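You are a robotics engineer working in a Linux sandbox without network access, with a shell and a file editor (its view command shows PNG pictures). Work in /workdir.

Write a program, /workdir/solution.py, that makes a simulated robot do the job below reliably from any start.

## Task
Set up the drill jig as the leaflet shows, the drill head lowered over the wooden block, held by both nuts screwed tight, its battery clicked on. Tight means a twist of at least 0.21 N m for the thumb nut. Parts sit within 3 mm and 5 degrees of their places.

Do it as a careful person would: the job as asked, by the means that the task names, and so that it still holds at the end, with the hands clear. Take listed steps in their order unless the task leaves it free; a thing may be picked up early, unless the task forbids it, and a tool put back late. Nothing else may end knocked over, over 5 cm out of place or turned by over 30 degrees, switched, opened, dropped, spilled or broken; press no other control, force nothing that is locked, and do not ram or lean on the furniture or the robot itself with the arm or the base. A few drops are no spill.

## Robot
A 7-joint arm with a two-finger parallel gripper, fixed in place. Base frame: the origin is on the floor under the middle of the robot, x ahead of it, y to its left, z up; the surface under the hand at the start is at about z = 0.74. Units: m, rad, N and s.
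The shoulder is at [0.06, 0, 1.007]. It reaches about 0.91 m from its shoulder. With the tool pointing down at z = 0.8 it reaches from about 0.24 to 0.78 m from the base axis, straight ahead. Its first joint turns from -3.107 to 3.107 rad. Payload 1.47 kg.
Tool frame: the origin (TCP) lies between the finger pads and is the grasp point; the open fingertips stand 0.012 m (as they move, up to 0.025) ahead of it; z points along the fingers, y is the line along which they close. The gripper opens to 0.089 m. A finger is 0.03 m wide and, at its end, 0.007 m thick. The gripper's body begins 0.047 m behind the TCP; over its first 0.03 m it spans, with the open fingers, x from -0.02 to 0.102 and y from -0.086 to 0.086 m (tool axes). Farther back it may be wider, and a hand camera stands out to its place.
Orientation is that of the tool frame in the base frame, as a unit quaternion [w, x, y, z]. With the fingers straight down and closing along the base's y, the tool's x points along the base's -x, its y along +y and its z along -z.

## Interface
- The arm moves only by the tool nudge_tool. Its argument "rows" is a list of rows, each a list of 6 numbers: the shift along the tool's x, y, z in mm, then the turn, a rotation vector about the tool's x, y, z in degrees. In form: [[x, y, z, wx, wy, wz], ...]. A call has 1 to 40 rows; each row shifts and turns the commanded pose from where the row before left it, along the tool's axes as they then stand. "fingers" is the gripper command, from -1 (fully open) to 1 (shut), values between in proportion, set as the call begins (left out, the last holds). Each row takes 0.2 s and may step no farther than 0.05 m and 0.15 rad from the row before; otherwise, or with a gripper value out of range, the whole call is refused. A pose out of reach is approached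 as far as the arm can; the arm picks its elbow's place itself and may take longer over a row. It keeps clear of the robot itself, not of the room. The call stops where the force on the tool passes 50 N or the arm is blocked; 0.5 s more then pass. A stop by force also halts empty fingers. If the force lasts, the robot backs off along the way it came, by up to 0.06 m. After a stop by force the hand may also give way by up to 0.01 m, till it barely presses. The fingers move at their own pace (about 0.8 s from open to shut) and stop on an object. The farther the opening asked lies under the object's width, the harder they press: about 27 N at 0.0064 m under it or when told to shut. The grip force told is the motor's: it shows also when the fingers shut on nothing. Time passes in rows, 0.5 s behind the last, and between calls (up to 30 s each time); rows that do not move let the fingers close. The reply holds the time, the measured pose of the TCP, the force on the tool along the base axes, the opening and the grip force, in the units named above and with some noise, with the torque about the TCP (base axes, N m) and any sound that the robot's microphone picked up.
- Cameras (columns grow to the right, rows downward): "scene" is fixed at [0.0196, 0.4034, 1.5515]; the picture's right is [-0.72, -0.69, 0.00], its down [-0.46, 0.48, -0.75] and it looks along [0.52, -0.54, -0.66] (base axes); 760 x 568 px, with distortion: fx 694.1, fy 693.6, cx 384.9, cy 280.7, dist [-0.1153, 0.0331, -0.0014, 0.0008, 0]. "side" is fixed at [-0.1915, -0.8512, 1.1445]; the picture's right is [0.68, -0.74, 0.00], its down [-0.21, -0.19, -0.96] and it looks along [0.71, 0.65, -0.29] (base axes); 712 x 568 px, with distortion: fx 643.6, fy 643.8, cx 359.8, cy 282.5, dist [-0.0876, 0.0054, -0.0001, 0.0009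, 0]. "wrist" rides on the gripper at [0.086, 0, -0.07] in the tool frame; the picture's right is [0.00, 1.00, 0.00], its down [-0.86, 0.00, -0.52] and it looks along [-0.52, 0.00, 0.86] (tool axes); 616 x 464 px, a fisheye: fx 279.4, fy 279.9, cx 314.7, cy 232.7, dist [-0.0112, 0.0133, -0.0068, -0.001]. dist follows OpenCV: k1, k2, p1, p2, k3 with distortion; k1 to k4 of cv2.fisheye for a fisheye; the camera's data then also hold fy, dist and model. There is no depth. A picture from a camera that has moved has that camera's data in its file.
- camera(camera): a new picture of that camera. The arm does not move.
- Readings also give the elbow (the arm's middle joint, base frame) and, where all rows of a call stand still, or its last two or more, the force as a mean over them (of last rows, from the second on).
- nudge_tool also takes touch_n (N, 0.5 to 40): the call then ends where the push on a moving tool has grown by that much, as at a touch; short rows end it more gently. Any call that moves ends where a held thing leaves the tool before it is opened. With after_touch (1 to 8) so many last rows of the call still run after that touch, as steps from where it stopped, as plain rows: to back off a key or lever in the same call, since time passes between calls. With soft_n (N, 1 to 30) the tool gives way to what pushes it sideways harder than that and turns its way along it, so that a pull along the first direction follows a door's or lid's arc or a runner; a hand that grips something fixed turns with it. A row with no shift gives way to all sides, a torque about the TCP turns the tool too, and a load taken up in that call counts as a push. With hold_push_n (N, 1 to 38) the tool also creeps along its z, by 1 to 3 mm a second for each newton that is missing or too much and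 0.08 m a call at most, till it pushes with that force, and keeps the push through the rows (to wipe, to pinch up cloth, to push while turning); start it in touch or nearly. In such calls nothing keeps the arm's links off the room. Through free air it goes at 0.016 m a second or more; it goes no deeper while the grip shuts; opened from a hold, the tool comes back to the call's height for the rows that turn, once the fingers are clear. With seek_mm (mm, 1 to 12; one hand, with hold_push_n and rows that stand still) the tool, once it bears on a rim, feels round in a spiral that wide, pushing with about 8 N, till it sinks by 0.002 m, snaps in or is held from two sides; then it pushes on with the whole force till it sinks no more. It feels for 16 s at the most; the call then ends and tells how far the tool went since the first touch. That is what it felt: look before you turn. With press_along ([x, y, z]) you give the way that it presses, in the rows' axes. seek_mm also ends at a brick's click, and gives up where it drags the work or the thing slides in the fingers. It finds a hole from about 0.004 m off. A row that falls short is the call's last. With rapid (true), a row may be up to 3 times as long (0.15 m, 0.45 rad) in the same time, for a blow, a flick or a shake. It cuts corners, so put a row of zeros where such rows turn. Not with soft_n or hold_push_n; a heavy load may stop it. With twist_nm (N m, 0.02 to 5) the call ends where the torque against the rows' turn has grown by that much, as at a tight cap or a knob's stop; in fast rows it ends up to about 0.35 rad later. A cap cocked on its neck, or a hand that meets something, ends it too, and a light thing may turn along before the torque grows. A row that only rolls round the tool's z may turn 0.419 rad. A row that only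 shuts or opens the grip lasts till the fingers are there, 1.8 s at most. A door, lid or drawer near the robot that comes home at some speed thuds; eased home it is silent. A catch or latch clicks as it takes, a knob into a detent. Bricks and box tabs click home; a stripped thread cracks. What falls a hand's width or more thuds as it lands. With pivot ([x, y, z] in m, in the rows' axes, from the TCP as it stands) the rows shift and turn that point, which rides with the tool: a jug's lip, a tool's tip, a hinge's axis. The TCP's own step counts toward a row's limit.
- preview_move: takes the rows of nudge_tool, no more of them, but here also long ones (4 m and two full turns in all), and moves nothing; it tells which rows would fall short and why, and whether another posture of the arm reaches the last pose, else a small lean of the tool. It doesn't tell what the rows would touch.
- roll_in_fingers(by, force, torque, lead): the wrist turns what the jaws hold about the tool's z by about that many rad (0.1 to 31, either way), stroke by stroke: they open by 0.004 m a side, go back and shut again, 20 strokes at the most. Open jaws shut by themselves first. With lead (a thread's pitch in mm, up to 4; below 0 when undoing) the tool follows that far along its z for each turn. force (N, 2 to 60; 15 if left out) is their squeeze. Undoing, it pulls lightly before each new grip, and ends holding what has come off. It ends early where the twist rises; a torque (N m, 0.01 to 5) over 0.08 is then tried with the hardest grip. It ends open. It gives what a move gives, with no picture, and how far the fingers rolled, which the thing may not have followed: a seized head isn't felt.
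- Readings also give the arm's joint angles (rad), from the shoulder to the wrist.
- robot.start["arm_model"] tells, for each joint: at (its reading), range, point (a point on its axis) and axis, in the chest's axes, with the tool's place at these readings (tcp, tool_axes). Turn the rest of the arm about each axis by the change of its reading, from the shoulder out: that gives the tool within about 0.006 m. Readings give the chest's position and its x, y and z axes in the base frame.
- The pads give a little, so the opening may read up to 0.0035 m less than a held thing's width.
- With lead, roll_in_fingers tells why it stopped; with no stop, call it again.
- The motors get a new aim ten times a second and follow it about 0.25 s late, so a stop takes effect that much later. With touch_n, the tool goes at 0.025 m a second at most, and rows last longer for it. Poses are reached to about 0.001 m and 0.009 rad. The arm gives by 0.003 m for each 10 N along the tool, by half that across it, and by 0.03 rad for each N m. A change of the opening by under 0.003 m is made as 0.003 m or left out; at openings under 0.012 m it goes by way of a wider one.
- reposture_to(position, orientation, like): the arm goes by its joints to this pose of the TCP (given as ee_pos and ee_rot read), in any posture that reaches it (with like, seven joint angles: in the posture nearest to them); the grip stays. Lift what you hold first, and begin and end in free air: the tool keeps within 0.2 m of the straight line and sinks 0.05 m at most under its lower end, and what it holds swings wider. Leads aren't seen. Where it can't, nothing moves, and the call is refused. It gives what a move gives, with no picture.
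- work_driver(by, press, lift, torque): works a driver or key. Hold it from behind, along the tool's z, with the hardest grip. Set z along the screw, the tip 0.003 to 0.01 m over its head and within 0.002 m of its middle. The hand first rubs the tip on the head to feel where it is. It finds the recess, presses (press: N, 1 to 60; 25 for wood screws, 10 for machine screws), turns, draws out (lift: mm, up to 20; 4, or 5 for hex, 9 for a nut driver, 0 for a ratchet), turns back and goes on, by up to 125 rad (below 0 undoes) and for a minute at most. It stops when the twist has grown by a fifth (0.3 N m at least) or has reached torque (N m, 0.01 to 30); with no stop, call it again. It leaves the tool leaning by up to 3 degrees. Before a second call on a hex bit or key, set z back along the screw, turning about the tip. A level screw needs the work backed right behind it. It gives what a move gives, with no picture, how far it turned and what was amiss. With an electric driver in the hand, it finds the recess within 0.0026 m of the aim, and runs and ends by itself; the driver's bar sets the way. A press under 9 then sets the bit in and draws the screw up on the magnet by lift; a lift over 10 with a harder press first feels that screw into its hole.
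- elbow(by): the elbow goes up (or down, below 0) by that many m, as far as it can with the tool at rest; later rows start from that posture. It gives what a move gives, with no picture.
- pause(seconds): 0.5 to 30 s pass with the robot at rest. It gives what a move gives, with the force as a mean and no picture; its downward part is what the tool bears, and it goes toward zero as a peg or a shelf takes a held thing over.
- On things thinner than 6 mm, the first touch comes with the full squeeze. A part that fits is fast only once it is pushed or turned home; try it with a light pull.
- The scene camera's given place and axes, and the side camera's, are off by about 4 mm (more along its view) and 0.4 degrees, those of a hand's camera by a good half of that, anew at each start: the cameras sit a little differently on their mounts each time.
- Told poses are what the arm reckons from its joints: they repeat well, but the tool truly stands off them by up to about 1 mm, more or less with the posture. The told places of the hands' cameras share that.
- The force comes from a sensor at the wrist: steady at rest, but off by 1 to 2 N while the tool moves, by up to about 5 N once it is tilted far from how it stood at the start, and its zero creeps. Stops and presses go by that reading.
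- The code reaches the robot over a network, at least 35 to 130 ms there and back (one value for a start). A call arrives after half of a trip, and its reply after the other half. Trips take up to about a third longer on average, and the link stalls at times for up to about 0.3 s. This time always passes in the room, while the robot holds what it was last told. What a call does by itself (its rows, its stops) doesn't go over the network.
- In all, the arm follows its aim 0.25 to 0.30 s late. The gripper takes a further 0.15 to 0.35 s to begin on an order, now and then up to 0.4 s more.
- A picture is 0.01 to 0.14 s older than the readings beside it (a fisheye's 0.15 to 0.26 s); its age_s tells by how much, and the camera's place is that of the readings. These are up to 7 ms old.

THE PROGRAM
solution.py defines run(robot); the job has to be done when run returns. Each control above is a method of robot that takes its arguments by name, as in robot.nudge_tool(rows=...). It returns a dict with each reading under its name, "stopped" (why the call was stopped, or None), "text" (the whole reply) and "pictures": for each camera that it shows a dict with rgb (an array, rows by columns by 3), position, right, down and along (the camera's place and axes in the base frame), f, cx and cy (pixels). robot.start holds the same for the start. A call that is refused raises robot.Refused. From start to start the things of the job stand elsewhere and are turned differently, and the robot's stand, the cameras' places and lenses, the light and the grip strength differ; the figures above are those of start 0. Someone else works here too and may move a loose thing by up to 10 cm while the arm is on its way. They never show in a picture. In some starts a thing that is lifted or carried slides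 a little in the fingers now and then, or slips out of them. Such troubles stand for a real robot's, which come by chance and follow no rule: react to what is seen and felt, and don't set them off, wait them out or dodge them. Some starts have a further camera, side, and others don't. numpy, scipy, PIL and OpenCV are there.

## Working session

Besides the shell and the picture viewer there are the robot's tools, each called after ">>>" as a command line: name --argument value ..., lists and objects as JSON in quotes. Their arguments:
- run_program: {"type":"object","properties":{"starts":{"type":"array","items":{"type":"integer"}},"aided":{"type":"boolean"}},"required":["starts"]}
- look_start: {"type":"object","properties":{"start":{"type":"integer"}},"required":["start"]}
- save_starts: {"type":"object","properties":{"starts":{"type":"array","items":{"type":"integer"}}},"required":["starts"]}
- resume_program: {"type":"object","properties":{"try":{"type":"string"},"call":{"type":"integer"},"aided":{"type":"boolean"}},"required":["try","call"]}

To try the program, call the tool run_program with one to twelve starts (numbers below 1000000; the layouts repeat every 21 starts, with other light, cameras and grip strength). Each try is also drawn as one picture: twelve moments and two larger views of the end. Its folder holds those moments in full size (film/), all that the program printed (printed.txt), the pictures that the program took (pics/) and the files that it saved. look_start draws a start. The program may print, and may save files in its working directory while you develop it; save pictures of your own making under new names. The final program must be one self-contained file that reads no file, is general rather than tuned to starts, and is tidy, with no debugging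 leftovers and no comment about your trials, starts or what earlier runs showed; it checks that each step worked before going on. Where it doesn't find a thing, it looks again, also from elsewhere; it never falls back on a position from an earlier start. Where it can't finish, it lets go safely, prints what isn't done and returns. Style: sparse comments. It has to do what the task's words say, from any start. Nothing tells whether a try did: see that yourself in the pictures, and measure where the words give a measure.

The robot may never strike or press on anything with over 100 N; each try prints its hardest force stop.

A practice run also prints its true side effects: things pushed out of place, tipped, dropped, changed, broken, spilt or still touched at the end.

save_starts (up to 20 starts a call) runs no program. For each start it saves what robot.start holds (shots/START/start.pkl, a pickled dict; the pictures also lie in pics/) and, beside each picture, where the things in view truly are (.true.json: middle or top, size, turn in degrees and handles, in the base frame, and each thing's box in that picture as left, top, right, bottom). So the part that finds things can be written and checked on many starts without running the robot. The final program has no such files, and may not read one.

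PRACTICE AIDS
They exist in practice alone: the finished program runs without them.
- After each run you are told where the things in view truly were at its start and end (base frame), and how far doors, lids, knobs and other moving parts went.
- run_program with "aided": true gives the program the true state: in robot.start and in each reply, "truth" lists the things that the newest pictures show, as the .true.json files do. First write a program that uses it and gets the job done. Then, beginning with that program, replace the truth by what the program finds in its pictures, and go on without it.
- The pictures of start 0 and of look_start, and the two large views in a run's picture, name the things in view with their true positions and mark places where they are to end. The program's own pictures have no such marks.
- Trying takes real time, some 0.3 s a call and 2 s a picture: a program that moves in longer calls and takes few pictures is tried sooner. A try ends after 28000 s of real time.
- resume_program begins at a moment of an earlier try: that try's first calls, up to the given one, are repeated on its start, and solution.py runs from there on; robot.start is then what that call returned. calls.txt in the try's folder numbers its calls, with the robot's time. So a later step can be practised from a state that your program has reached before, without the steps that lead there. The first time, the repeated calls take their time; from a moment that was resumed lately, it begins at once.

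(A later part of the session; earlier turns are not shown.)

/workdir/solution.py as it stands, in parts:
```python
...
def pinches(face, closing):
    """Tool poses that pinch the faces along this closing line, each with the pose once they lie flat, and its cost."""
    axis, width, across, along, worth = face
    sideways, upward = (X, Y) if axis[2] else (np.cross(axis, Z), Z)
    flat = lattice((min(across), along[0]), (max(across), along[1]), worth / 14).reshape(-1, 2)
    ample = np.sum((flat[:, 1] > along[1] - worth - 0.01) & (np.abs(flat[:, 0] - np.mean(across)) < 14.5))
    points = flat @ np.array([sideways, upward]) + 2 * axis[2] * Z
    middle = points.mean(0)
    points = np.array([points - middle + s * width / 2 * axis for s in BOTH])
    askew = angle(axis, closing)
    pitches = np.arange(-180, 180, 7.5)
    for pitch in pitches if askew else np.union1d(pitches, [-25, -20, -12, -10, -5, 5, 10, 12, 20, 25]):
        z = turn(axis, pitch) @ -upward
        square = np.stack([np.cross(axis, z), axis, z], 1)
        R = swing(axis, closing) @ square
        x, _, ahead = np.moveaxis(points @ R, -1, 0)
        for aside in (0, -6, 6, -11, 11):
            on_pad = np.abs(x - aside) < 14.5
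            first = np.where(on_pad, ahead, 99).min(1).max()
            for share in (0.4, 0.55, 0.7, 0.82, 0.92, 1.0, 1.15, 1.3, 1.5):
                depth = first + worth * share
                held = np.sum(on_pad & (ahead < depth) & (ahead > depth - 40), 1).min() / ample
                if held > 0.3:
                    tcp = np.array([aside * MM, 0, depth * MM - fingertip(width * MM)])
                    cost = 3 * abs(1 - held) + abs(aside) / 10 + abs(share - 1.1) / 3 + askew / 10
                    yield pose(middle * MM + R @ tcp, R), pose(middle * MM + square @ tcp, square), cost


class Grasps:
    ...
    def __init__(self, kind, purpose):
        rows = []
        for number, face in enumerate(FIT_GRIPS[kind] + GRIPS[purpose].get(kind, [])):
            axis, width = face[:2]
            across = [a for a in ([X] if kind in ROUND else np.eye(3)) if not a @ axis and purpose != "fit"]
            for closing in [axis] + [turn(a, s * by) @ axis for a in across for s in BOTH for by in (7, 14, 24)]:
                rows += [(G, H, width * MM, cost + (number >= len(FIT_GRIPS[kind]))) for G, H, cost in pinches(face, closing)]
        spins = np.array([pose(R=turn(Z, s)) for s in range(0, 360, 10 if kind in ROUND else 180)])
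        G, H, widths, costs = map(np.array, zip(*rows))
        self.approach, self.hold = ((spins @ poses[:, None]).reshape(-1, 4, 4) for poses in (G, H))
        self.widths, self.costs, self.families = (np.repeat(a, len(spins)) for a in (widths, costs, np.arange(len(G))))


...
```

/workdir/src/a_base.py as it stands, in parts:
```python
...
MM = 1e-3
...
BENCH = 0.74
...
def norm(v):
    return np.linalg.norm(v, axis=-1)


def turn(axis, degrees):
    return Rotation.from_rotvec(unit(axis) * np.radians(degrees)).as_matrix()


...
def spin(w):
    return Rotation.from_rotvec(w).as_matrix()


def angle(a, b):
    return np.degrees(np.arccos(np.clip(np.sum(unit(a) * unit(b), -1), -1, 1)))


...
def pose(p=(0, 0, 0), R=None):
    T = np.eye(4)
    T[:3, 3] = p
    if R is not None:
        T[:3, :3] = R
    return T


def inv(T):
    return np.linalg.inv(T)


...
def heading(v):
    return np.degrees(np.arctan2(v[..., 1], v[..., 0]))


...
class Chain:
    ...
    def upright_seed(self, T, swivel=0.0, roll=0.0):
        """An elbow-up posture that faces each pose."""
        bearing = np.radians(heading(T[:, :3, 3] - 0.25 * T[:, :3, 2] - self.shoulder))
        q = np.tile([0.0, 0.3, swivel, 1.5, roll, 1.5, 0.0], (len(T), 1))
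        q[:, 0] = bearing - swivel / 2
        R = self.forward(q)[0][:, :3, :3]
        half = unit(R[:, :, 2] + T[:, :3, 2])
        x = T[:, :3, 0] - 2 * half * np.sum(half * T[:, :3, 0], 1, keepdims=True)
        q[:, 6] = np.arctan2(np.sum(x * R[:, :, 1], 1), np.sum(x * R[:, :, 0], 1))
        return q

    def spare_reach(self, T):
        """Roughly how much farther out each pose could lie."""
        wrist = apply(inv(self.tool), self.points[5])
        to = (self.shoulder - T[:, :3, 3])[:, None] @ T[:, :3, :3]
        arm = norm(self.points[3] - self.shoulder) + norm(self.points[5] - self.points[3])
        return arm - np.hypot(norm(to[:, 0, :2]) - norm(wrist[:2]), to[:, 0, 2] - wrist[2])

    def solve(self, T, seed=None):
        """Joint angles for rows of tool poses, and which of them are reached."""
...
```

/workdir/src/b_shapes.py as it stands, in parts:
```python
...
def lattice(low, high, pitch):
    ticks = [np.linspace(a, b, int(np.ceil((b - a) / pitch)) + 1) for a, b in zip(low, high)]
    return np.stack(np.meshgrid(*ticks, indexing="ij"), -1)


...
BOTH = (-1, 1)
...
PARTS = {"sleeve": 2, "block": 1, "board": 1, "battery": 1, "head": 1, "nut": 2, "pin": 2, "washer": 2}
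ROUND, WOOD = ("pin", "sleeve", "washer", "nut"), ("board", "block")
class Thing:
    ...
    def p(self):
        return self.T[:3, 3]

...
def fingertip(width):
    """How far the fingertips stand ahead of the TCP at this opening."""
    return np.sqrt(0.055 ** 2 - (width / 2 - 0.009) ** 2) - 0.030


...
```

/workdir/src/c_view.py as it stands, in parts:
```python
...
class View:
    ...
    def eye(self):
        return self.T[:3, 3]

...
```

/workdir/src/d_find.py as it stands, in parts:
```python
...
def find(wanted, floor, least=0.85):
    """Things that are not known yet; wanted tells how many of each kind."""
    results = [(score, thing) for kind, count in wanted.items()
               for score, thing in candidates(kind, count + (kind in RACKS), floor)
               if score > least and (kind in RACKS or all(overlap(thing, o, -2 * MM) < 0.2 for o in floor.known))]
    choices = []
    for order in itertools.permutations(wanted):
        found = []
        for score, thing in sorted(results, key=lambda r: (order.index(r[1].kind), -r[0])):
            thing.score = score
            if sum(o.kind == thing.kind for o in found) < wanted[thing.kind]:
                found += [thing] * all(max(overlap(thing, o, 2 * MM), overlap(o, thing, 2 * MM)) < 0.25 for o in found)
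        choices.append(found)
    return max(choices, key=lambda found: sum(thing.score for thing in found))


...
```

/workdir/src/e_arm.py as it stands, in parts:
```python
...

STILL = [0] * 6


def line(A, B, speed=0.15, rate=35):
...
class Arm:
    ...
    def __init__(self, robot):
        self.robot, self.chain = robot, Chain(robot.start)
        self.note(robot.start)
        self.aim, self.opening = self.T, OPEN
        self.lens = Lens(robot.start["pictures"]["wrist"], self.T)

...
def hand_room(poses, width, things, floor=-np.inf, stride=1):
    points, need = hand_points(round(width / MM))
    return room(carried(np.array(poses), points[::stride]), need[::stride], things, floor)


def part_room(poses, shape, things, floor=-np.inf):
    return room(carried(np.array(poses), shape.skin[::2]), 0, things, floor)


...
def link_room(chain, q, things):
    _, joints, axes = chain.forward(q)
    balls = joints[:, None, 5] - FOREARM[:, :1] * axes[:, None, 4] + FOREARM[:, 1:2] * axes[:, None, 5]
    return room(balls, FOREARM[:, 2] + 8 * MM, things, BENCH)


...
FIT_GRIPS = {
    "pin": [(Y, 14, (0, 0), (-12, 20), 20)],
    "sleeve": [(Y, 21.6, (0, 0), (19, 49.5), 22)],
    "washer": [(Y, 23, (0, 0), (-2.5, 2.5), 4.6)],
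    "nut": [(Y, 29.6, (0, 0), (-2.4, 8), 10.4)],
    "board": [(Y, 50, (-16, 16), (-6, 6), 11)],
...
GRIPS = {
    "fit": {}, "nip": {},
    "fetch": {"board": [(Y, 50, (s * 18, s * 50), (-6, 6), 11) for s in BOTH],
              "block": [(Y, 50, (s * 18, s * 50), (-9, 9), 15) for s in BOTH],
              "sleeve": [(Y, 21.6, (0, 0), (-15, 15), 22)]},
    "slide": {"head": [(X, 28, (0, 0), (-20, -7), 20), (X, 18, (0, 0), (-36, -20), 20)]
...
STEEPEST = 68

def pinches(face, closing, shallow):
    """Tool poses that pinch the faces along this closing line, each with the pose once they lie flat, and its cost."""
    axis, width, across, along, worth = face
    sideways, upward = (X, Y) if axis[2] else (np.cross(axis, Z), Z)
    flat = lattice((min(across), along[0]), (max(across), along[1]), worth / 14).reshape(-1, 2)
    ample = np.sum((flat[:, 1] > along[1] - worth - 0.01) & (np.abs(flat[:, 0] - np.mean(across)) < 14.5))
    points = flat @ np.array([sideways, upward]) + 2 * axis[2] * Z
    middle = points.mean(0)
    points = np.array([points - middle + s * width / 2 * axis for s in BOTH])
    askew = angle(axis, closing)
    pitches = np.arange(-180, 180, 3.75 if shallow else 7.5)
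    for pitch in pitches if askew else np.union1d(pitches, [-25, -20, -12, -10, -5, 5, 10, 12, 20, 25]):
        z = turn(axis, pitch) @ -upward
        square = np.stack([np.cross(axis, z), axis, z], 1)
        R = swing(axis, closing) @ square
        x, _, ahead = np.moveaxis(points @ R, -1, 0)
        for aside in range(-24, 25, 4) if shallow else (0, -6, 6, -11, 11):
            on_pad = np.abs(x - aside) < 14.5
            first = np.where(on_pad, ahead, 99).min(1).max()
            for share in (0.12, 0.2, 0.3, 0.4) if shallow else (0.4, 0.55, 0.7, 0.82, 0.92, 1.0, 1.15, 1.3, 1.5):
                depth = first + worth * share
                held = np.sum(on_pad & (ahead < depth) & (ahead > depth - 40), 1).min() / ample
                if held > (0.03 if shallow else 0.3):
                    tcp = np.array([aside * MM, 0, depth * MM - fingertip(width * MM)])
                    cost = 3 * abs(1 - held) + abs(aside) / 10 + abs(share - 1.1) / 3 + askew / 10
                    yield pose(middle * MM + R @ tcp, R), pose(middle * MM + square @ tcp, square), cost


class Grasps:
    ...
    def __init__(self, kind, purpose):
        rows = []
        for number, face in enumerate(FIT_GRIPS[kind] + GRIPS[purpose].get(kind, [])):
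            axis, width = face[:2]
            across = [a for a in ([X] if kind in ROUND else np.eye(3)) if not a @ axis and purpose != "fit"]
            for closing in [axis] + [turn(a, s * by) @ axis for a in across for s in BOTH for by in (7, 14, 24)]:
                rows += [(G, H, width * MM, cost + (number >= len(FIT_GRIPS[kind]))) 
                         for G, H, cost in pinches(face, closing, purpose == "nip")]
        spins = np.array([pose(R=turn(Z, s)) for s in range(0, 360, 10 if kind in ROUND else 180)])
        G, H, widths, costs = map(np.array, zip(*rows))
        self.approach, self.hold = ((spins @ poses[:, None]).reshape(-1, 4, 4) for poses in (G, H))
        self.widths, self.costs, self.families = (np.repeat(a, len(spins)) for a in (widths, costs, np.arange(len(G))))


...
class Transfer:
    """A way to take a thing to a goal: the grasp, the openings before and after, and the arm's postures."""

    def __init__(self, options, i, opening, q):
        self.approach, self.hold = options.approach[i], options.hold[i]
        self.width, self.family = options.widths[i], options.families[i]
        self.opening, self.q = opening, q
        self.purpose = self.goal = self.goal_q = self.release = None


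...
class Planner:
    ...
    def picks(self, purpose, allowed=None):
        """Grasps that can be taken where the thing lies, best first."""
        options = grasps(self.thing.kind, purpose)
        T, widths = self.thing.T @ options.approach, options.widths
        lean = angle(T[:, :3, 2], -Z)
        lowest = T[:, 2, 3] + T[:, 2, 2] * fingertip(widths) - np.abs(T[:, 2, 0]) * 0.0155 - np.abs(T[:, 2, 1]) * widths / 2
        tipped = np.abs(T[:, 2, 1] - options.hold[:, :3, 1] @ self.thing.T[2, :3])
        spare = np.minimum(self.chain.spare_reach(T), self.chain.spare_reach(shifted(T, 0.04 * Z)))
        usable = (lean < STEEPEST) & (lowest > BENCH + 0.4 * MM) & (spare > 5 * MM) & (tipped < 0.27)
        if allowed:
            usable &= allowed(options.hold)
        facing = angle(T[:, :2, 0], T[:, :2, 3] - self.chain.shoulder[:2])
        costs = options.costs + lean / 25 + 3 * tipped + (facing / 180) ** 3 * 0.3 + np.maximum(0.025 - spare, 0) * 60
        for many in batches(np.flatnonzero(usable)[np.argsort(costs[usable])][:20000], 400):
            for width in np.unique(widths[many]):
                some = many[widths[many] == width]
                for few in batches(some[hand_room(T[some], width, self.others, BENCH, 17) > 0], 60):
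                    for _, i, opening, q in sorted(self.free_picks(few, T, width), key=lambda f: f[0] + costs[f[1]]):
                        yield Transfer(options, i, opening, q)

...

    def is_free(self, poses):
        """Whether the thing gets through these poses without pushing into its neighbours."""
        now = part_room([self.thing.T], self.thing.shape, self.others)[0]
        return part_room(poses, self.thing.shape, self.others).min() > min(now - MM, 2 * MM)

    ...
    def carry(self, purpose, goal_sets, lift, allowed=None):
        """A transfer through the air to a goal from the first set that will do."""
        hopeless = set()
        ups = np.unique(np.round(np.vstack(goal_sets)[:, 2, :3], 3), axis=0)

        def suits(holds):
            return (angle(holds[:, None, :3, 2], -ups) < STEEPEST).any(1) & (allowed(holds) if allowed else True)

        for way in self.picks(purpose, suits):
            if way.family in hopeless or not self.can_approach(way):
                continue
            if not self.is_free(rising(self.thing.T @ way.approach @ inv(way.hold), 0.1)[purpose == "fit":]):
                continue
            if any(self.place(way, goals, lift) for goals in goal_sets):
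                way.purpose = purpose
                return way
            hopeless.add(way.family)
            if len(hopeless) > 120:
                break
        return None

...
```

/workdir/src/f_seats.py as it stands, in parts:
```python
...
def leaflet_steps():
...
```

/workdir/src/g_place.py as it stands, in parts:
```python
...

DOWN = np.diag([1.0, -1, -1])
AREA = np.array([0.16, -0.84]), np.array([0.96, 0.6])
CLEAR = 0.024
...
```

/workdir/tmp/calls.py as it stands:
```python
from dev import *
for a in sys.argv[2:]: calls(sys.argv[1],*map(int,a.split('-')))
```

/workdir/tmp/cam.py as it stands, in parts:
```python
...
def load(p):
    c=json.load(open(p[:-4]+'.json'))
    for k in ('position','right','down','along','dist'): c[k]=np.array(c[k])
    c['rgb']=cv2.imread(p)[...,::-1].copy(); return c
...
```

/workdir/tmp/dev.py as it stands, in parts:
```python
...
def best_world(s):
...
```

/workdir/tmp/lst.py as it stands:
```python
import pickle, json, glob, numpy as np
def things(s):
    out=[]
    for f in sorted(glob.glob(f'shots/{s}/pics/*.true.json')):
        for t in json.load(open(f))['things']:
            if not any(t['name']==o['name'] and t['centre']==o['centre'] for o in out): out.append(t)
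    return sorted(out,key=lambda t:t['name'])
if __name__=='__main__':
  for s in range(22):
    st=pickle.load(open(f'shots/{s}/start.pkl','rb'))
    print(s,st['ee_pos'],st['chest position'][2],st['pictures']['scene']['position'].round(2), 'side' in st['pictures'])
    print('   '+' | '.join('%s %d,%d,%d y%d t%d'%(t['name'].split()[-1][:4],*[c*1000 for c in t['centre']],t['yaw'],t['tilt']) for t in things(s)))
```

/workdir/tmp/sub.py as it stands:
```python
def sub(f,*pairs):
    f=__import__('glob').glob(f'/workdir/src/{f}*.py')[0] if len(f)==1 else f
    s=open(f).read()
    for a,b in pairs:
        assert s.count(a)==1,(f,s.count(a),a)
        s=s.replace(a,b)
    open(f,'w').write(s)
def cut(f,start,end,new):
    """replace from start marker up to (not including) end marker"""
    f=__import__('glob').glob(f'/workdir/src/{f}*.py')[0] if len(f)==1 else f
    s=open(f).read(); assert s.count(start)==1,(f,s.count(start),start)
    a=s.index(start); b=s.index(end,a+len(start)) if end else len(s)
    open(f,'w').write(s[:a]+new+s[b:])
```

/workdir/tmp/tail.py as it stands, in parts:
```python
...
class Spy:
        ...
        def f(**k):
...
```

```bash
cd /workdir && export OMP_NUM_THREADS=1 OPENBLAS_NUM_THREADS=1 && cat > tmp/e.py <<'E'
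from sub import *
sub('e',('''    "fit": {}, "nip": {},
''','''    "fit": {},
'''),
("    pitches = np.arange(-180, 180, 3.75 if shallow else 7.5)\n","    pitches = np.arange(-180, 180, 7.5)\n"),
("for aside in range(-24, 25, 4) if shallow else (0, -6, 6, -11, 11):","for aside in (0, -6, 6, -11, 11):"),
("for share in (0.12, 0.2, 0.3, 0.4) if shallow else (0.4, 0.55,","for share in (0.4, 0.55,"),
("if held > (0.03 if shallow else 0.3):","if held > 0.3:"),
("\n                         for G, H, cost in pinches(face, closing, purpose == \"nip\")]","for G, H, cost in pinches(face, closing)]"),
('''def pinches(face, closing, shallow):
    """Tool poses that pinch the faces along this closing line, each with the pose once they lie flat, and its cost."""
    axis, width, across, along, worth = face
    sideways, upward = (X, Y) if axis[2] else (np.cross(axis, Z), Z)
    flat = lattice((min(across), along[0]), (max(across), along[1]), worth / 14).reshape(-1, 2)
    ample = np.sum((flat[:, 1] > along[1] - worth - 0.01) & (np.abs(flat[:, 0] - np.mean(across)) < 14.5))
    points = flat @ np.array([sideways, upward]) + 2 * axis[2] * Z
    middle = points.mean(0)
    points = np.array([points - middle + s * width / 2 * axis for s in BOTH])
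''','''def face_points(face):
    """The middle between the two faces, points on each as counted from there, and how many make an ample grip."""
    axis, width, across, along, worth = face
    flat = lattice((min(across), along[0]), (max(across), along[1]), worth / 14).reshape(-1, 2)
    ample = np.sum((flat[:, 1] > along[1] - worth - 0.01) & (np.abs(flat[:, 0] - np.mean(across)) < 14.5))
    points = flat @ np.array([X, Y] if axis[2] else [np.cross(axis, Z), Z]) + 2 * axis[2] * Z
    return points.mean(0), np.array([points - points.mean(0) + s * width / 2 * axis for s in BOTH]), ample


def pinches(face, closing):
    """Tool poses that pinch the faces along this closing line, each with the pose once they lie flat, and its cost."""
    axis, width, _, _, worth = face
    middle, points, ample = face_points(face)
    upward = Y if axis[2] else Z
'''),
('''    def __init__(self, options, i, opening, q):
        self.approach, self.hold = options.approach[i], options.hold[i]
        self.width, self.family = options.widths[i], options.families[i]
        self.opening, self.q = opening, q
''','''    def __init__(self, approach, hold, width, opening, q, family):
        self.approach, self.hold, self.width = approach, hold, width
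        self.opening, self.q, self.family = opening, q, family
'''),
("yield Transfer(options, i, opening, q)","yield Transfer(options.approach[i], options.hold[i], width, opening, q, options.families[i])"),
('''    def is_free(self, poses):''','''    def nips(self):
        """Shallow grasps for a thing that is barely in reach or hemmed in, best first."""
        faces = FIT_GRIPS[self.thing.kind] + GRIPS["fetch"].get(self.thing.kind, [])
        found = [self.nip(*choice) for choice in itertools.product(faces, (10, 22), (0, 180))]
        return [way for margin, way in sorted(found, key=lambda f: -f[0]) if margin > 0]

    def nip(self, face, slack, roll):
        """Searches for the grasp on these faces whose smallest margin (mm) is the largest."""
        thing, chain, (axis, width, _, _, worth) = self.thing, self.chain, face
        middle, points, _ = face_points(face)
        opening, tip = (width + slack) * MM, fingertip(width * MM) / MM
        rng = np.random.default_rng(0)
        mean = np.array([heading(thing.p - chain.shoulder), 0, -35, 0, 0, -tip, 0])
        scatter = np.diag([45, 10, 25, 12, 3, 8, 0.5]) ** 2
        for _ in range(30):
            tries = rng.multivariate_normal(mean, scatter, 300)
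            R = thing.T[:3, :3].T @ Rotation.from_euler("ZXY", tries[:, :3], degrees=True).as_matrix() @ DOWN @ turn(Z, roll)
            G = np.tile(np.eye(4), (len(R), 1, 1))
            G[:, :3, :3], G[:, :3, 3] = R, (middle + (R @ tries[:, 3:6, None])[..., 0]) * MM
            if thing.kind in ROUND:
                R = spin(np.radians(90 - heading(R[:, :, 1]))[:, None] * Z) @ R
            x, _, z = np.moveaxis(points @ R[:, None] - tries[:, None, None, 3:6], -1, 0)
            depth = np.minimum(15 - np.abs(x), tip - z).max(2).min(1) * min(1, 10 / worth)
            askew = 90 - np.abs(90 - angle(R[:, :, 1], axis))
            T = thing.T @ G
            margins = np.min([depth - 2.2, chain.spare_reach(T) / MM - 3, (25 - askew) / 2, 9 - np.abs(tries[:, 4]),
                              STEEPEST - angle(T[:, :3, 2], -Z), 4 * hand_room(T, width * MM, [], BENCH) / MM], 0)
            best = np.argsort(-margins)[:100]
            q, reached = chain.solve(T[best], chain.upright_seed(T[best], tries[best, 6]))
            margins = np.min([margins[best], hand_room(T[best], opening, self.others) / MM,
                              hand_room(T[best], opening, [thing]) / MM - 1,
                              np.where(reached, link_room(chain, q, self.others) / MM, -3)], 0)
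            order = np.argsort(-margins)[:25]
            steps = tries[best[order]] - mean
            mean, scatter = mean + steps.mean(0), steps.T @ steps / len(steps) + 1e-4 * np.eye(7)
        i = best[order[0]]
        return margins.max(), Transfer(G[i], G[i] @ pose(-tries[i, 4] * MM * Y), width * MM, opening, q[order[0]], object())

    def is_free(self, poses):'''),
("        for way in self.picks(purpose, suits):","        for way in self.nips() if purpose == \"nip\" else self.picks(purpose, suits):"),
("STILL = [0] * 6\n","STILL = [0] * 6\nDOWN = np.diag([1.0, -1, -1])\n"),
)
sub('g',("DOWN = np.diag([1.0, -1, -1])\n",""))
sub('a',("q = np.tile([0.0, 0.3, swivel, 1.5, roll, 1.5, 0.0], (len(T), 1))\n        q[:, 0] = bearing - swivel / 2","q = np.tile([0.0, 0.3, 0.0, 1.5, roll, 1.5, 0.0], (len(T), 1))\n        q[:, 0], q[:, 2] = bearing - swivel / 2, swivel"))
E
python3 tmp/e.py; cat > tmp/t2.py <<'E'
from dev import *
for s in map(int,sys.argv[1:]):
    k={1:'battery',18:'battery',9:'battery',7:'nut',14:'nut',12:'board',2:'board'}[s]
    W=best_world(s); t=max([w for w in W if w.kind==k],key=lambda t:norm(t.p[:2]))
    st=pickle.load(open(f'/workdir/shots/{s}/start.pkl','rb')); ch=Chain(st)
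    F=[w for w in W if w.kind not in PARTS]+[Thing(x.kind,W[0].T@x.T) for x in leaflet_steps()[:-1]]
    P=Planner(ch,t,F)
    for c in itertools.product(FIT_GRIPS[k],(10,22),(0,180)):
        t0=time.time(); m,w=P.nip(*c); T=t.T@w.approach
        print(s,k,c[0][1],c[1:],'m %.1f lean %.0f roll %.0f y %.1f spare %.1f'%(m,angle(T[:3,2],-Z),90-angle(T[:3,1],Z),(inv(w.hold)@w.approach)[1,3]*1e3,ch.spare_reach(T[None])[0]*1e3),w.q,'%.0fs'%(time.time()-t0))
E
(python3 tmp/t2.py 1 7 > tmp/k1.txt 2>&1 &) ; python3 tmp/t2.py 18 14; sleep 5; cat tmp/k1.txt
```

```text
18 battery 42 (10, 0) m -3.0 lean 48 roll -0 y -1.5 spare 10.0 [-2.95 -1.92  1.38  1.14  1.93  0.67  0.11] 11s
18 battery 42 (10, 180) m 2.5 lean 34 roll 9 y 0.7 spare 6.9 [-0.92  1.59  1.27  0.59 -1.53  0.83 -2.48] 10s
18 battery 42 (22, 0) m -3.0 lean 48 roll -0 y -1.5 spare 10.0 [-2.95 -1.92  1.38  1.14  1.93  0.67  0.11] 11s
18 battery 42 (22, 180) m 4.0 lean 35 roll 15 y 0.4 spare 7.0 [-0.93  1.6   1.3   0.59 -1.49  0.8  -2.45] 10s
18 battery 40 (10, 0) m -2.3 lean 48 roll 22 y -3.9 spare 0.7 [-0.78  1.49  0.33  0.45  0.46  0.67 -1.7 ] 8s
18 battery 40 (10, 180) m -2.3 lean 49 roll -23 y 4.6 spare 0.7 [-0.85  1.51  0.6   0.49  0.17  0.63  1.47] 8s
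18 battery 40 (22, 0) m -1.8 lean 44 roll 22 y -10.0 spare 1.2 [-0.76  1.46  0.29  0.5   0.41  0.66 -1.63] 8s
18 battery 40 (22, 180) m -1.8 lean 46 roll -21 y 10.4 spare 1.2 [-0.9   1.54  0.85  0.51 -0.26  0.64  1.68] 9s
14 nut 29.6 (10, 0) m 2.3 lean 38 roll 9 y -1.4 spare 6.4 [-0.58  1.37 -0.26  0.68 -0.18  0.52  0.43] 8s
14 nut 29.6 (10, 180) m 0.6 lean 40 roll -5 y 3.1 spare 7.8 [-0.75  1.38  0.25  0.64 -0.91  0.62 -2.29] 9s
14 nut 29.6 (22, 0) m 3.4 lean 36 roll 8 y -5.6 spare 6.4 [-0.91  1.49  0.82  0.58 -1.3   0.75  0.48] 8s
14 nut 29.6 (22, 180) m 0.1 lean 33 roll -9 y 5.5 spare 6.4 [-0.89  1.4   0.48  0.65 -0.55  0.59  2.92] 9s
```

```bash
cd /workdir && export OMP_NUM_THREADS=1 OPENBLAS_NUM_THREADS=1 && cat tmp/k1.txt | cut -c1-75; cat > tmp/e.py <<'E'
from sub import *
sub('e',('''                              hand_room(T[best], opening, [thing]) / MM - 1,
                              np.where(reached, link_room(chain, q, self.others) / MM, -3)], 0)
''','''                              hand_room(T[best], opening, [thing]) / MM - 1, link_room(chain, q, self.others) / MM,
                              12 - 10 * np.abs(q[:, 2])], 0) - 15 * ~reached
'''),("(0, 180))]","(0, 180), (-0.6, 0.6))]"),("def nip(self, face, slack, roll):","def nip(self, face, slack, roll, swivel):"),("0, 0, -tip, 0])","0, 0, -tip, swivel])"),("12, 3, 8, 0.5]","12, 3, 8, 0.3]"),
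('''        """Shallow grasps for a thing that is barely in reach or hemmed in, best first."""''','''        """Shallow grasps for a thing that is barely in reach or hemmed in, the good ones first."""'''),
)
cut('e',"        found = [self.nip(*choice)","    def nip(",'''        found = []
        for slack, swivel, roll, face in itertools.product((22, 10), (0.6, -0.6), (0, 180), faces):
            found.append(self.nip(face, slack, roll, swivel))
            if found[-1][0] > 2.5:
                yield found.pop()[1]
        yield from (way for margin, way in sorted(found, key=lambda f: -f[0]) if margin > 0)

''')
E
python3 tmp/e.py; (timeout 550 python3 tmp/ksim.py 1 7 > tmp/k1.txt 2>&1 &) ; timeout 550 python3 tmp/ksim.py 18 14 > tmp/k2.txt 2>&1; sleep 100; cat tmp/k1.txt tmp/k2.txt; grep -h -A1 "pick \(b\|s\|h\)" runs/012*/log.txt runs/009*/log.txt| grep -v '^--' | cut -c1-50 | paste - - | awk '{print $3, $(NF-4),$(NF-3),$(NF-2),$(NF-1)}' | head -20
```

```text
1 battery 42 (10, 0) m -8.2 lean 58 roll -1 y -1.4 spare 27.2 [-0.87  1.39 
1 battery 42 (10, 180) m -1.3 lean 34 roll 4 y -4.3 spare 5.6 [-0.98  1.59 
1 battery 42 (22, 0) m -8.2 lean 58 roll -1 y -1.4 spare 27.2 [-0.87  1.39 
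1 battery 42 (22, 180) m -0.2 lean 36 roll 16 y -6.3 spare 5.7 [-1.02  1.61
1 battery 40 (10, 0) m -3.1 lean 51 roll 21 y -8.3 spare -0.1 [-0.67  1.66 
1 battery 40 (10, 180) m -3.4 lean 45 roll -27 y 8.5 spare 0.0 [ 2.22 -1.55
1 battery 40 (22, 0) m -3.0 lean 47 roll 24 y -11.6 spare 0.4 [-0.65  1.66 
1 battery 40 (22, 180) m -3.0 lean 45 roll -25 y 11.6 spare 0.4 [-0.64  1.6
7 nut 29.6 (10, 0) m -5.2 lean 53 roll -8 y 1.9 spare 6.8 [-1.16  1.71  1.2
7 nut 29.6 (10, 180) m -2.8 lean 43 roll 5 y -6.8 spare 3.6 [-0.9   1.47  0
7 nut 29.6 (22, 0) m -5.2 lean 53 roll -8 y 1.9 spare 6.8 [-1.16  1.71  1.2
7 nut 29.6 (22, 180) m -2.8 lean 43 roll 3 y -8.3 spare 3.7 [-0.89  1.46  0
18 boa:8/8/0 blo:15/15/0 hea:30/30/0 was:8/8/0 nut:8/8/0 [sp6 l1 [-0.5  1.4 -0.4  0.6  0.6  0.6 -0.3]] batN:37/37/0 (188s)
14 boa:8/8/0 blo:15/15/0 [sp16 l30 [-0.6  1.1  0.   0.9  0.   1.  -0.1]] heaS:8/90/0 hea:30/60/0 (12s) was:1/38/0 [sp7 l30 [-0.8  1.4  0.4  0.6 -0.9  0.6  0.7]] nutN:38/38/0 bat:8/8/0
board 49.9 [-0.31 0.04 -0.15]
block [-0.4 0.12 -0.22] [
sleeve [-0.31 -0.12 -0.3 ]
sleeve 22.1 [-0.19 0.12 -0.21]
head [-0.4 0.08 0.36] [
board 0.13 -0.17 -0.27] [
block 0.19 -0.2 0.99] [
sleeve 0.22 0.06] [ 0.28
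sleeve [ 0.05 0.28 -0.14]
sleeve 21.6 [-0.06 0.17 -0.16]
head 50.0 [-0.2 0.14 -0.09]
battery 0.2 0.4 -0.27] [
battery 40.5 [-0.36 -0.69 -0.18]
battery 39.9 [-0.9 1.23 0.22]
battery 0.34 0.42 -0.26] [
battery 0.05 0.94 -0.18] [
battery 0.37 0.16 -0.43] [
board [-0.34 -0.73 -0.22] [
block -0.78 -0.2 ] [
sleeve 21.1 [-0.81 -1.01 -0.49]
```

```bash
cd /workdir && export OMP_NUM_THREADS=1 OPENBLAS_NUM_THREADS=1 && pkill -f ksim; cat > tmp/e.py <<'E'
from sub import *
cut('e',"    def nips(self):","    def is_free(",'''    def nips(self):
        """Shallow grasps for a thing that is barely in reach or hemmed in, best first."""
        faces = FIT_GRIPS[self.thing.kind] + GRIPS["fetch"].get(self.thing.kind, [])
        searches = [self.nip(*choice) for choice in itertools.product(faces, (0, 180), (-25, 25), (-0.5, 0.5))]
        for rounds, keep in ((5, 6), (7, 3), (16, 3)):
            found = sorted(((*list(itertools.islice(s, rounds))[-1], s) for s in searches), key=lambda f: -f[0])[:keep]
            searches = [search for _, _, search in found]
        return [way for margin, way, _ in found if margin > 0]

    def nip(self, face, roll, aside, swivel):
        """Ever better grasps on these faces, each with the smallest of its margins (mm)."""
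        thing, chain, (axis, width, _, _, worth) = self.thing, self.chain, face
        middle, points, _ = face_points(face)
        opening, tip = (width + 22) * MM, fingertip(width * MM) / MM
        rng = np.random.default_rng(0)
        mean = np.array([heading(thing.p - chain.shoulder) + aside, 0, -42, 0, 0, -tip, swivel])
        scatter = np.diag([15, 10, 15, 10, 3, 6, 0.4]) ** 2
        while True:
            tries = rng.multivariate_normal(mean, scatter, 300)
            R = thing.T[:3, :3].T @ Rotation.from_euler("ZXY", tries[:, :3], degrees=True).as_matrix() @ DOWN @ turn(Z, roll)
            G = np.tile(np.eye(4), (len(R), 1, 1))
            G[:, :3, :3], G[:, :3, 3] = R, (middle + (R @ tries[:, 3:6, None])[..., 0]) * MM
            T = thing.T @ G
            if thing.kind in ROUND:
                R = spin(np.radians(90 - heading(R[:, :, 1]))[:, None] * Z) @ R
            x, _, z = np.moveaxis(points @ R[:, None] - tries[:, None, None, 3:6], -1, 0)
            depth = np.minimum(15 - np.abs(x), tip - z).max(2).min(1) * min(1, 10 / worth)
            askew = 90 - np.abs(90 - angle(R[:, :, 1], axis))
            margins = np.min([depth - 2.2, chain.spare_reach(T) / MM - 3, (25 - askew) / 2, 9 - np.abs(tries[:, 4]),
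                              STEEPEST - angle(T[:, :3, 2], -Z), 4 * (tip_height(T, width * MM) / MM - 1)], 0)
            best = np.argsort(-margins)[:150]
            q, reached = chain.solve(T[best], chain.upright_seed(T[best], tries[best, 6]))
            margins = np.min([margins[best], hand_room(T[best], opening, self.others, BENCH - 2 * MM) / MM,
                              hand_room(T[best], opening, [thing]) / MM - 1, link_room(chain, q, self.others) / MM,
                              12 - 10 * np.abs(q[:, 2])], 0) - 10 * ~reached
            order = np.argsort(-margins)[:25]
            i, steps = best[order[0]], tries[best[order]] - mean
            mean, scatter = mean + steps.mean(0), steps.T @ steps / len(steps) + 1e-4 * np.eye(7)
            hold = G[i] @ pose(-tries[i, 4] * MM * Y)
            yield margins.max(), Transfer(G[i], hold, width * MM, opening, q[order[0]], (face[1:], roll, aside, swivel))

''')
sub('e',("FOREARM[:, 2] + 8 * MM","FOREARM[:, 2] + 4 * MM"),
("        lowest = T[:, 2, 3] + T[:, 2, 2] * fingertip(widths) - np.abs(T[:, 2, 0]) * 0.0155 - np.abs(T[:, 2, 1]) * widths / 2\n",""),
("(lowest > BENCH + 0.4 * MM)","(tip_height(T, widths) > 0.4 * MM)"),
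("def part_room(",'''def tip_height(T, width):
    """How high the lowest corner of the fingertips is over the bench."""
    x, y, z, height = T[:, 2].T
    return height + z * fingertip(width) - np.abs(x) * 15.5 * MM - np.abs(y) * (width / 2 + 7 * MM) - BENCH


def part_room('''))
E
python3 tmp/e.py; cat > tmp/t2.py <<'E'
from dev import *
for s in map(int,sys.argv[1:]):
    k={1:'battery',18:'battery',9:'battery',7:'nut',14:'nut',12:'board',2:'board'}[s]
    W=best_world(s); t=max([w for w in W if w.kind==k],key=lambda t:norm(t.p[:2]))
    st=pickle.load(open(f'/workdir/shots/{s}/start.pkl','rb')); ch=Chain(st)
    F=[w for w in W if w.kind not in PARTS]+[Thing(x.kind,W[0].T@x.T) for x in leaflet_steps()[:-1]]
    P=Planner(ch,t,F); H={}
    def nip(*c):
        for m,w in Planner.nip(P,*c): H.setdefault((c[0][1],)+c[1:],[]).append(m); w.m=m; yield m,w
    P.nip=nip; t0=time.time()
    for w in P.nips()[:2]:
        T=t.T@w.approach
        print(s,k,'m %.1f lean %.0f roll %.0f y %.1f spare %.1f'%(w.m,angle(T[:3,2],-Z),90-angle(T[:3,1],Z),(inv(w.hold)@w.approach)[1,3]*1e3,ch.spare_reach(T[None])[0]*1e3),w.q,'%.0fs'%(time.time()-t0))
    print(s,[(c,np.round([h[4],h[11],h[-1]],1).tolist()) for c,h in H.items() if len(h)>5])
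E
(python3 tmp/t2.py 1 14 > tmp/k1.txt 2>&1 &) ; python3 tmp/t2.py 18 7; sleep 15; cat tmp/k1.txt; for f in runs/012*/log.txt runs/009*/log.txt; do grep -h -A1 " pick " $f | grep -v '^--' | awk '{printf "%s ", $3}'; echo; done
```

```text
18 battery m 3.7 lean 34 roll 15 y -1.7 spare 6.7 [-0.53  1.36 -0.24  0.67  0.44  0.55 -2.95] 83s
18 battery m 3.7 lean 35 roll 15 y 4.6 spare 6.7 [-0.57  1.35 -0.13  0.68  0.32  0.53 -2.95] 83s
18 [((42, 0, -25, -0.5), [0.7, 1.8, 1.8]), ((42, 0, 25, -0.5), [1.0, 1.4, 1.4]), ((42, 0, 25, 0.5), [1.4, 1.9, 2.0]), ((42, 180, -25, -0.5), [2.8, 3.6, 3.7]), ((42, 180, 25, -0.5), [0.7, 1.1, 1.1]), ((42, 180, 25, 0.5), [2.0, 3.3, 3.7])]
7 nut m 1.5 lean 59 roll -12 y 7.5 spare 4.5 [-1.13  1.62  0.95  0.63 -0.14  0.29 -0.83] 37s
7 nut m 1.5 lean 61 roll -12 y 7.5 spare 4.5 [-0.65  1.61 -0.96  0.54  2.22  0.77 -1.3 ] 37s
7 [((29.6, 0, 25, -0.5), [-0.2, 1.3, 1.5]), ((29.6, 0, 25, 0.5), [0.6, 1.5, 1.5]), ((29.6, 180, -25, -0.5), [-2.6, -1.6, -1.1]), ((29.6, 180, -25, 0.5), [-2.2, -2.0, -2.0]), ((29.6, 180, 25, -0.5), [-3.0, -2.8, -2.8]), ((29.6, 180, 25, 0.5), [-3.4, -3.2, -3.2])]
1 battery m 2.7 lean 36 roll 1 y 4.7 spare 5.7 [-0.6   1.37 -0.25  0.66  0.26  0.51 -0.02] 83s
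1 battery m 2.7 lean 35 roll 9 y -0.7 spare 5.7 [-0.63  1.36 -0.16  0.66  0.23  0.51 -2.95] 83s
1 [((42, 0, -25, -0.5), [1.3, 2.5, 2.7]), ((42, 0, 25, -0.5), [0.3, 1.5, 1.5]), ((42, 0, 25, 0.5), [0.6, 1.5, 1.5]), ((42, 180, -25, -0.5), [1.6, 2.6, 2.7]), ((42, 180, -25, 0.5), [1.5, 2.2, 2.5]), ((42, 180, 25, 0.5), [-0.1, 0.6, 0.6])]
14 nut m 3.7 lean 40 roll 7 y -5.3 spare 6.7 [-0.75  1.39  0.25  0.62 -0.89  0.63  0.78] 48s
14 nut m 3.7 lean 40 roll 7 y -5.3 spare 6.7 [-0.8   1.42  0.45  0.6  -1.11  0.68  0.81] 48s
14 [((29.6, 0, -25, -0.5), [2.2, 3.3, 3.7]), ((29.6, 0, -25, 0.5), [2.4, 3.5, 3.7]), ((29.6, 0, 25, -0.5), [2.2, 3.2, 3.2]), ((29.6, 0, 25, 0.5), [1.8, 3.5, 3.7]), ((29.6, 180, 25, -0.5), [1.6, 2.2, 2.2]), ((29.6, 180, 25, 0.5), [1.4, 2.2, 2.2])]
pin 14.0 pin 14.0 board 49.9 block 49.9 sleeve 21.2 sleeve 22.1 head 49.9 

pin 13.9 pin 13.6 board 50.0 block 50.0 sleeve 21.6 sleeve 21.3 sleeve 21.6 head 50.0 washer 22.8 washer 21.3 nut 29.9 nut 28.7 battery 39.9 battery 40.5 battery 39.9 battery 39.9 battery 39.9 battery 39.9 
pin 14.0 pin 14.0 
pin 13.9 pin 13.5 board 50.2 block 50.2 sleeve 21.1 sleeve 21.1 head 50.2 washer 22.8 washer 22.8 nut 30.0 
```

```bash
cd /workdir && export OMP_NUM_THREADS=1 OPENBLAS_NUM_THREADS=1 && grep -n "battery" -A8 runs/012_start19/log.txt | sed -n '10,32p' | cut -c1-170; python3 tmp/calls.py '012_start19' 360-372 | cut -c1-200; grep -n "roll" runs/012_start19/log.txt | cut -c1-200
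```

```text
--
111:417/85/957s inspect battery 1.27 [-0.26  0.02  0.19  0.02 -0.02  0.22] err [-0.  -0.1  0.4]
112:420/86/962s pick battery lean 0 pitch 0 0.43 [-0.17  0.15 -0.01 -0.02 -0.07  0.5 ] err [-0.2  0.1  0.4]
113-424/86/972s   width 39.9 [ 0.2   0.4  -0.27] [ 0.43 -1.06 -0.96  0.13 -0.13 -0.02]
114-426/87/973s   held 0.7 [-1.75 -0.01  2.43 -0.11  0.47  0.1 ] prior err [-0.3  1.   0.4] err [-1.1  2.6 -2.1]
115-433/88/980s   held 0.56 [-0.97  0.37  1.69 -0.13  1.24  0.19] prior err [-1.1  0.2  0.4] err [-2.1 -0.2 -1.3]
116-435/88/984s   down stopped in row 10: the force on the tool [ 0.24 -0.04  2.18  0.05  0.04 -0.02] [0.1 0.4 0.1]
117-436/88/985s   down  [ 0.24 -0.04  2.08  0.05 -0.08 -0.02] [-0.9  0.7  3.1]
118-437/88/992s STOP nudge_tool stopped in row 12: it sank and bears again, or is held from two sides; the commanded pose is now the measured one
119-437/88/992s   SEEK ['chest axes: [[1.0, 0.0, 0.0], [0.0, 1.0, 0.0], [0.0, 0.0, 1.0]]', 'stopped in row 12: it sank and bears again, or is held from two sides; the com
120-438/88/995s SOUND heard snap
--
129:455/90/1016s inspect battery 1.27 [ 0.66 -0.05  1.02  0.17  0.05 -0.93] err [-0.5 -0.5  0.4]
130:458/91/1019s pick battery lean 0 pitch 0 0.4 [-0.65  0.5  -0.08  0.01 -0.18  0.78] err [-1.2  0.   0.3]
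131-462/91/1026s   width 40.5 [-0.36 -0.69 -0.18] [-0.29 -0.34 -0.13  0.1   0.39 -0.32]
132-464/92/1027s   held 0.56 [-0.85 -0.06  1.46  0.08  1.77 -0.32] prior err [-1.3 -0.3  0.3] err [-2.1 -0.2 -1.1]
133-465/92/1028s SOUND heard pop
134-469/93/1031s   held 0.5 [-1.12  0.    1.71  0.1   1.59 -0.22] prior err [-1.2 -0.1  0.3] err [-2.3 -0.1 -1.4]
135-471/93/1035s   down stopped in row 9: the force on the tool  [ 0.08 -0.95  5.54  0.05  0.15  0.21] [0.2 0.8 0.3]
136-472/93/1036s   down stopped in row 3: the force on the tool  [ 0.08 -0.55  5.24 -0.18  0.04  0.1 ] [0.2 0.7 0.2]
137-473/93/1047s STOP nudge_tool stopped in row 12: it sank and bears again, or is held from two sides; the commanded pose is now the measured one
138-473/93/1047s   SEEK ['chest axes: [[1.0, 0.0, 0.0001], [0.0, 1.0, 0.0], [-0.0001, 0.0, 1.0]]', 'stopped in row 12: it sank and bears again, or is held from two sides;
--
360 nudge 12 5.6s {'hold_push_n': 8, 'press_along': [0.34, -0.01, 0.94], 'seek_mm': 3} ask [0. 0. 0.] err [  2.   -0.1 -11.9   0.3  -0.2   0.4] F [ 0.7 -0.2  5.4] w29.6 Mz -0.02 {'stopped': 'stopped i
361 nudge 3 1.2s {'touch_n': 4} ask [-0.   0.  -3.5] err [ 0.1 -0.   3.4  0.2  0.2  0.1] F [0.8 0.3 0.2] w29.6 Mz -0.03 {'stopped': 'stopped in row 3: the force on the tool changed by as much as was a
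362 nudge 3 1.2s {'touch_n': 4} ask [-0.1 -0.  -3.4] err [ 0.   0.   3.4  0.  -0.3  0.2] F [0.7 0.2 0.1] w29.6 Mz -0.02 {'stopped': 'stopped in row 3: the force on the tool changed by as much as was a
363 nudge 12 7.1s {'hold_push_n': 8, 'press_along': [0.34, -0.0, 0.94], 'seek_mm': 3} ask [0. 0. 0.] err [-0.5 -0.1 -0.3 -0.3 -1.1 -1.2] F [0.1 1.1 6.8] w29.6 Mz -0.04 {'stopped': 'stopped in row 12: 
364 nudge 2 1.5s {'fingers': -0.02} ask [0. 0. 0.] err [ 0.   0.  -0.1  0.   0.   0. ] F [ 0.4  0.1 -0. ] w46.1 Mz -0.03 
365 nudge 2 1.1s {} ask [-0.   0.  47.1] err [ 0.2  0.1 -0.3  0.  -0.1  0.1] F [ 0.5  0.4 -0.7] w46.1 Mz -0.02 
366 nudge 2 1.4s {'fingers': 0.1} ask [0. 0. 0.] err [0.  0.  0.3 0.  0.  0. ] F [ 0.4  0.3 -0.2] w39.9 Mz -0.03 
367 repos 0 2.8s {} ask [ -8.7  -1.3 -14.2] err [ 0.5 -0.1  0.   0.   0.  -0.2] F [ 0.3  0.1 -0.2] w39.9 Mz -0.03 
368 nudge 8 2.2s {'touch_n': 6} ask [ -0.5   0.1 -35.4] err [-0.7 -0.7 -0.3  0.   0.  -0. ] F [ 0.1 -0.1 -0.3] w39.9 Mz -0.02 
369 roll_ 0 64.2s {'by': 25, 'force': 15, 'torque': 0.33, 'lead': 1.25} ask [0. 0. 0.] err [  1.    0.3  -4.9   0.7   0.6 -80. ] F [ 0.2  0.1 -0.4] w44.9 Mz -0.03 {'fingers rolled': '17.104', 'strokes
370 roll_ 0 63.4s {'by': 25, 'force': 15, 'torque': 0.33, 'lead': 1.25} ask [0. 0. 0.] err [-0.5 -0.1 -3.6 -0.3 -0.5 -0.9] F [ 0.4  0.2 -0.5] w44.9 Mz -0.03 {'fingers rolled': '15.708', 'strokes': '6'
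371 roll_ 0 44.9s {'by': 25, 'force': 15, 'torque': 0.33, 'lead': 1.25} ask [0. 0. 0.] err [  0.9   0.   -1.6  -0.7  -1.3 149.5] F [ 0.4  0.4 -0.4] w44.9 Mz -0.03 {'stopped': 'the twist at the wrist r
372 nudge 3 1.3s {} ask [ 0.  -0.  70.7] err [-0.4  0.2 -0.4  0.   0.   0. ] F [ 0.4  0.  -0.5] w44.9 Mz -0.03 
95:369/76/618s   roll 17.1 [  0.26  -0.42  -5.24   0.69   0.62 -80.04]
96:370/76/681s   roll 15.71 [ -0.24  -0.52  -8.84   0.78   0.   -80.96]
97:371/76/726s STOP roll_in_fingers the twist at the wrist rose to the torque asked for
98:371/76/726s   roll 5.08 [  0.66  -0.52 -10.44   0.47  -0.38  68.54]
106:404/82/836s   roll 17.45 [   0.11   -0.52   -4.1     0.43    0.71 -100.69]
107:405/82/900s   roll 16.23 [   0.71   -1.12   -6.4     0.94    0.24 -130.88]
108:406/82/945s STOP roll_in_fingers the twist at the wrist rose to the torque asked for
109:406/82/945s   roll 4.99 [ -0.29   0.88  -8.1    0.33  -0.14 -10.16]
```

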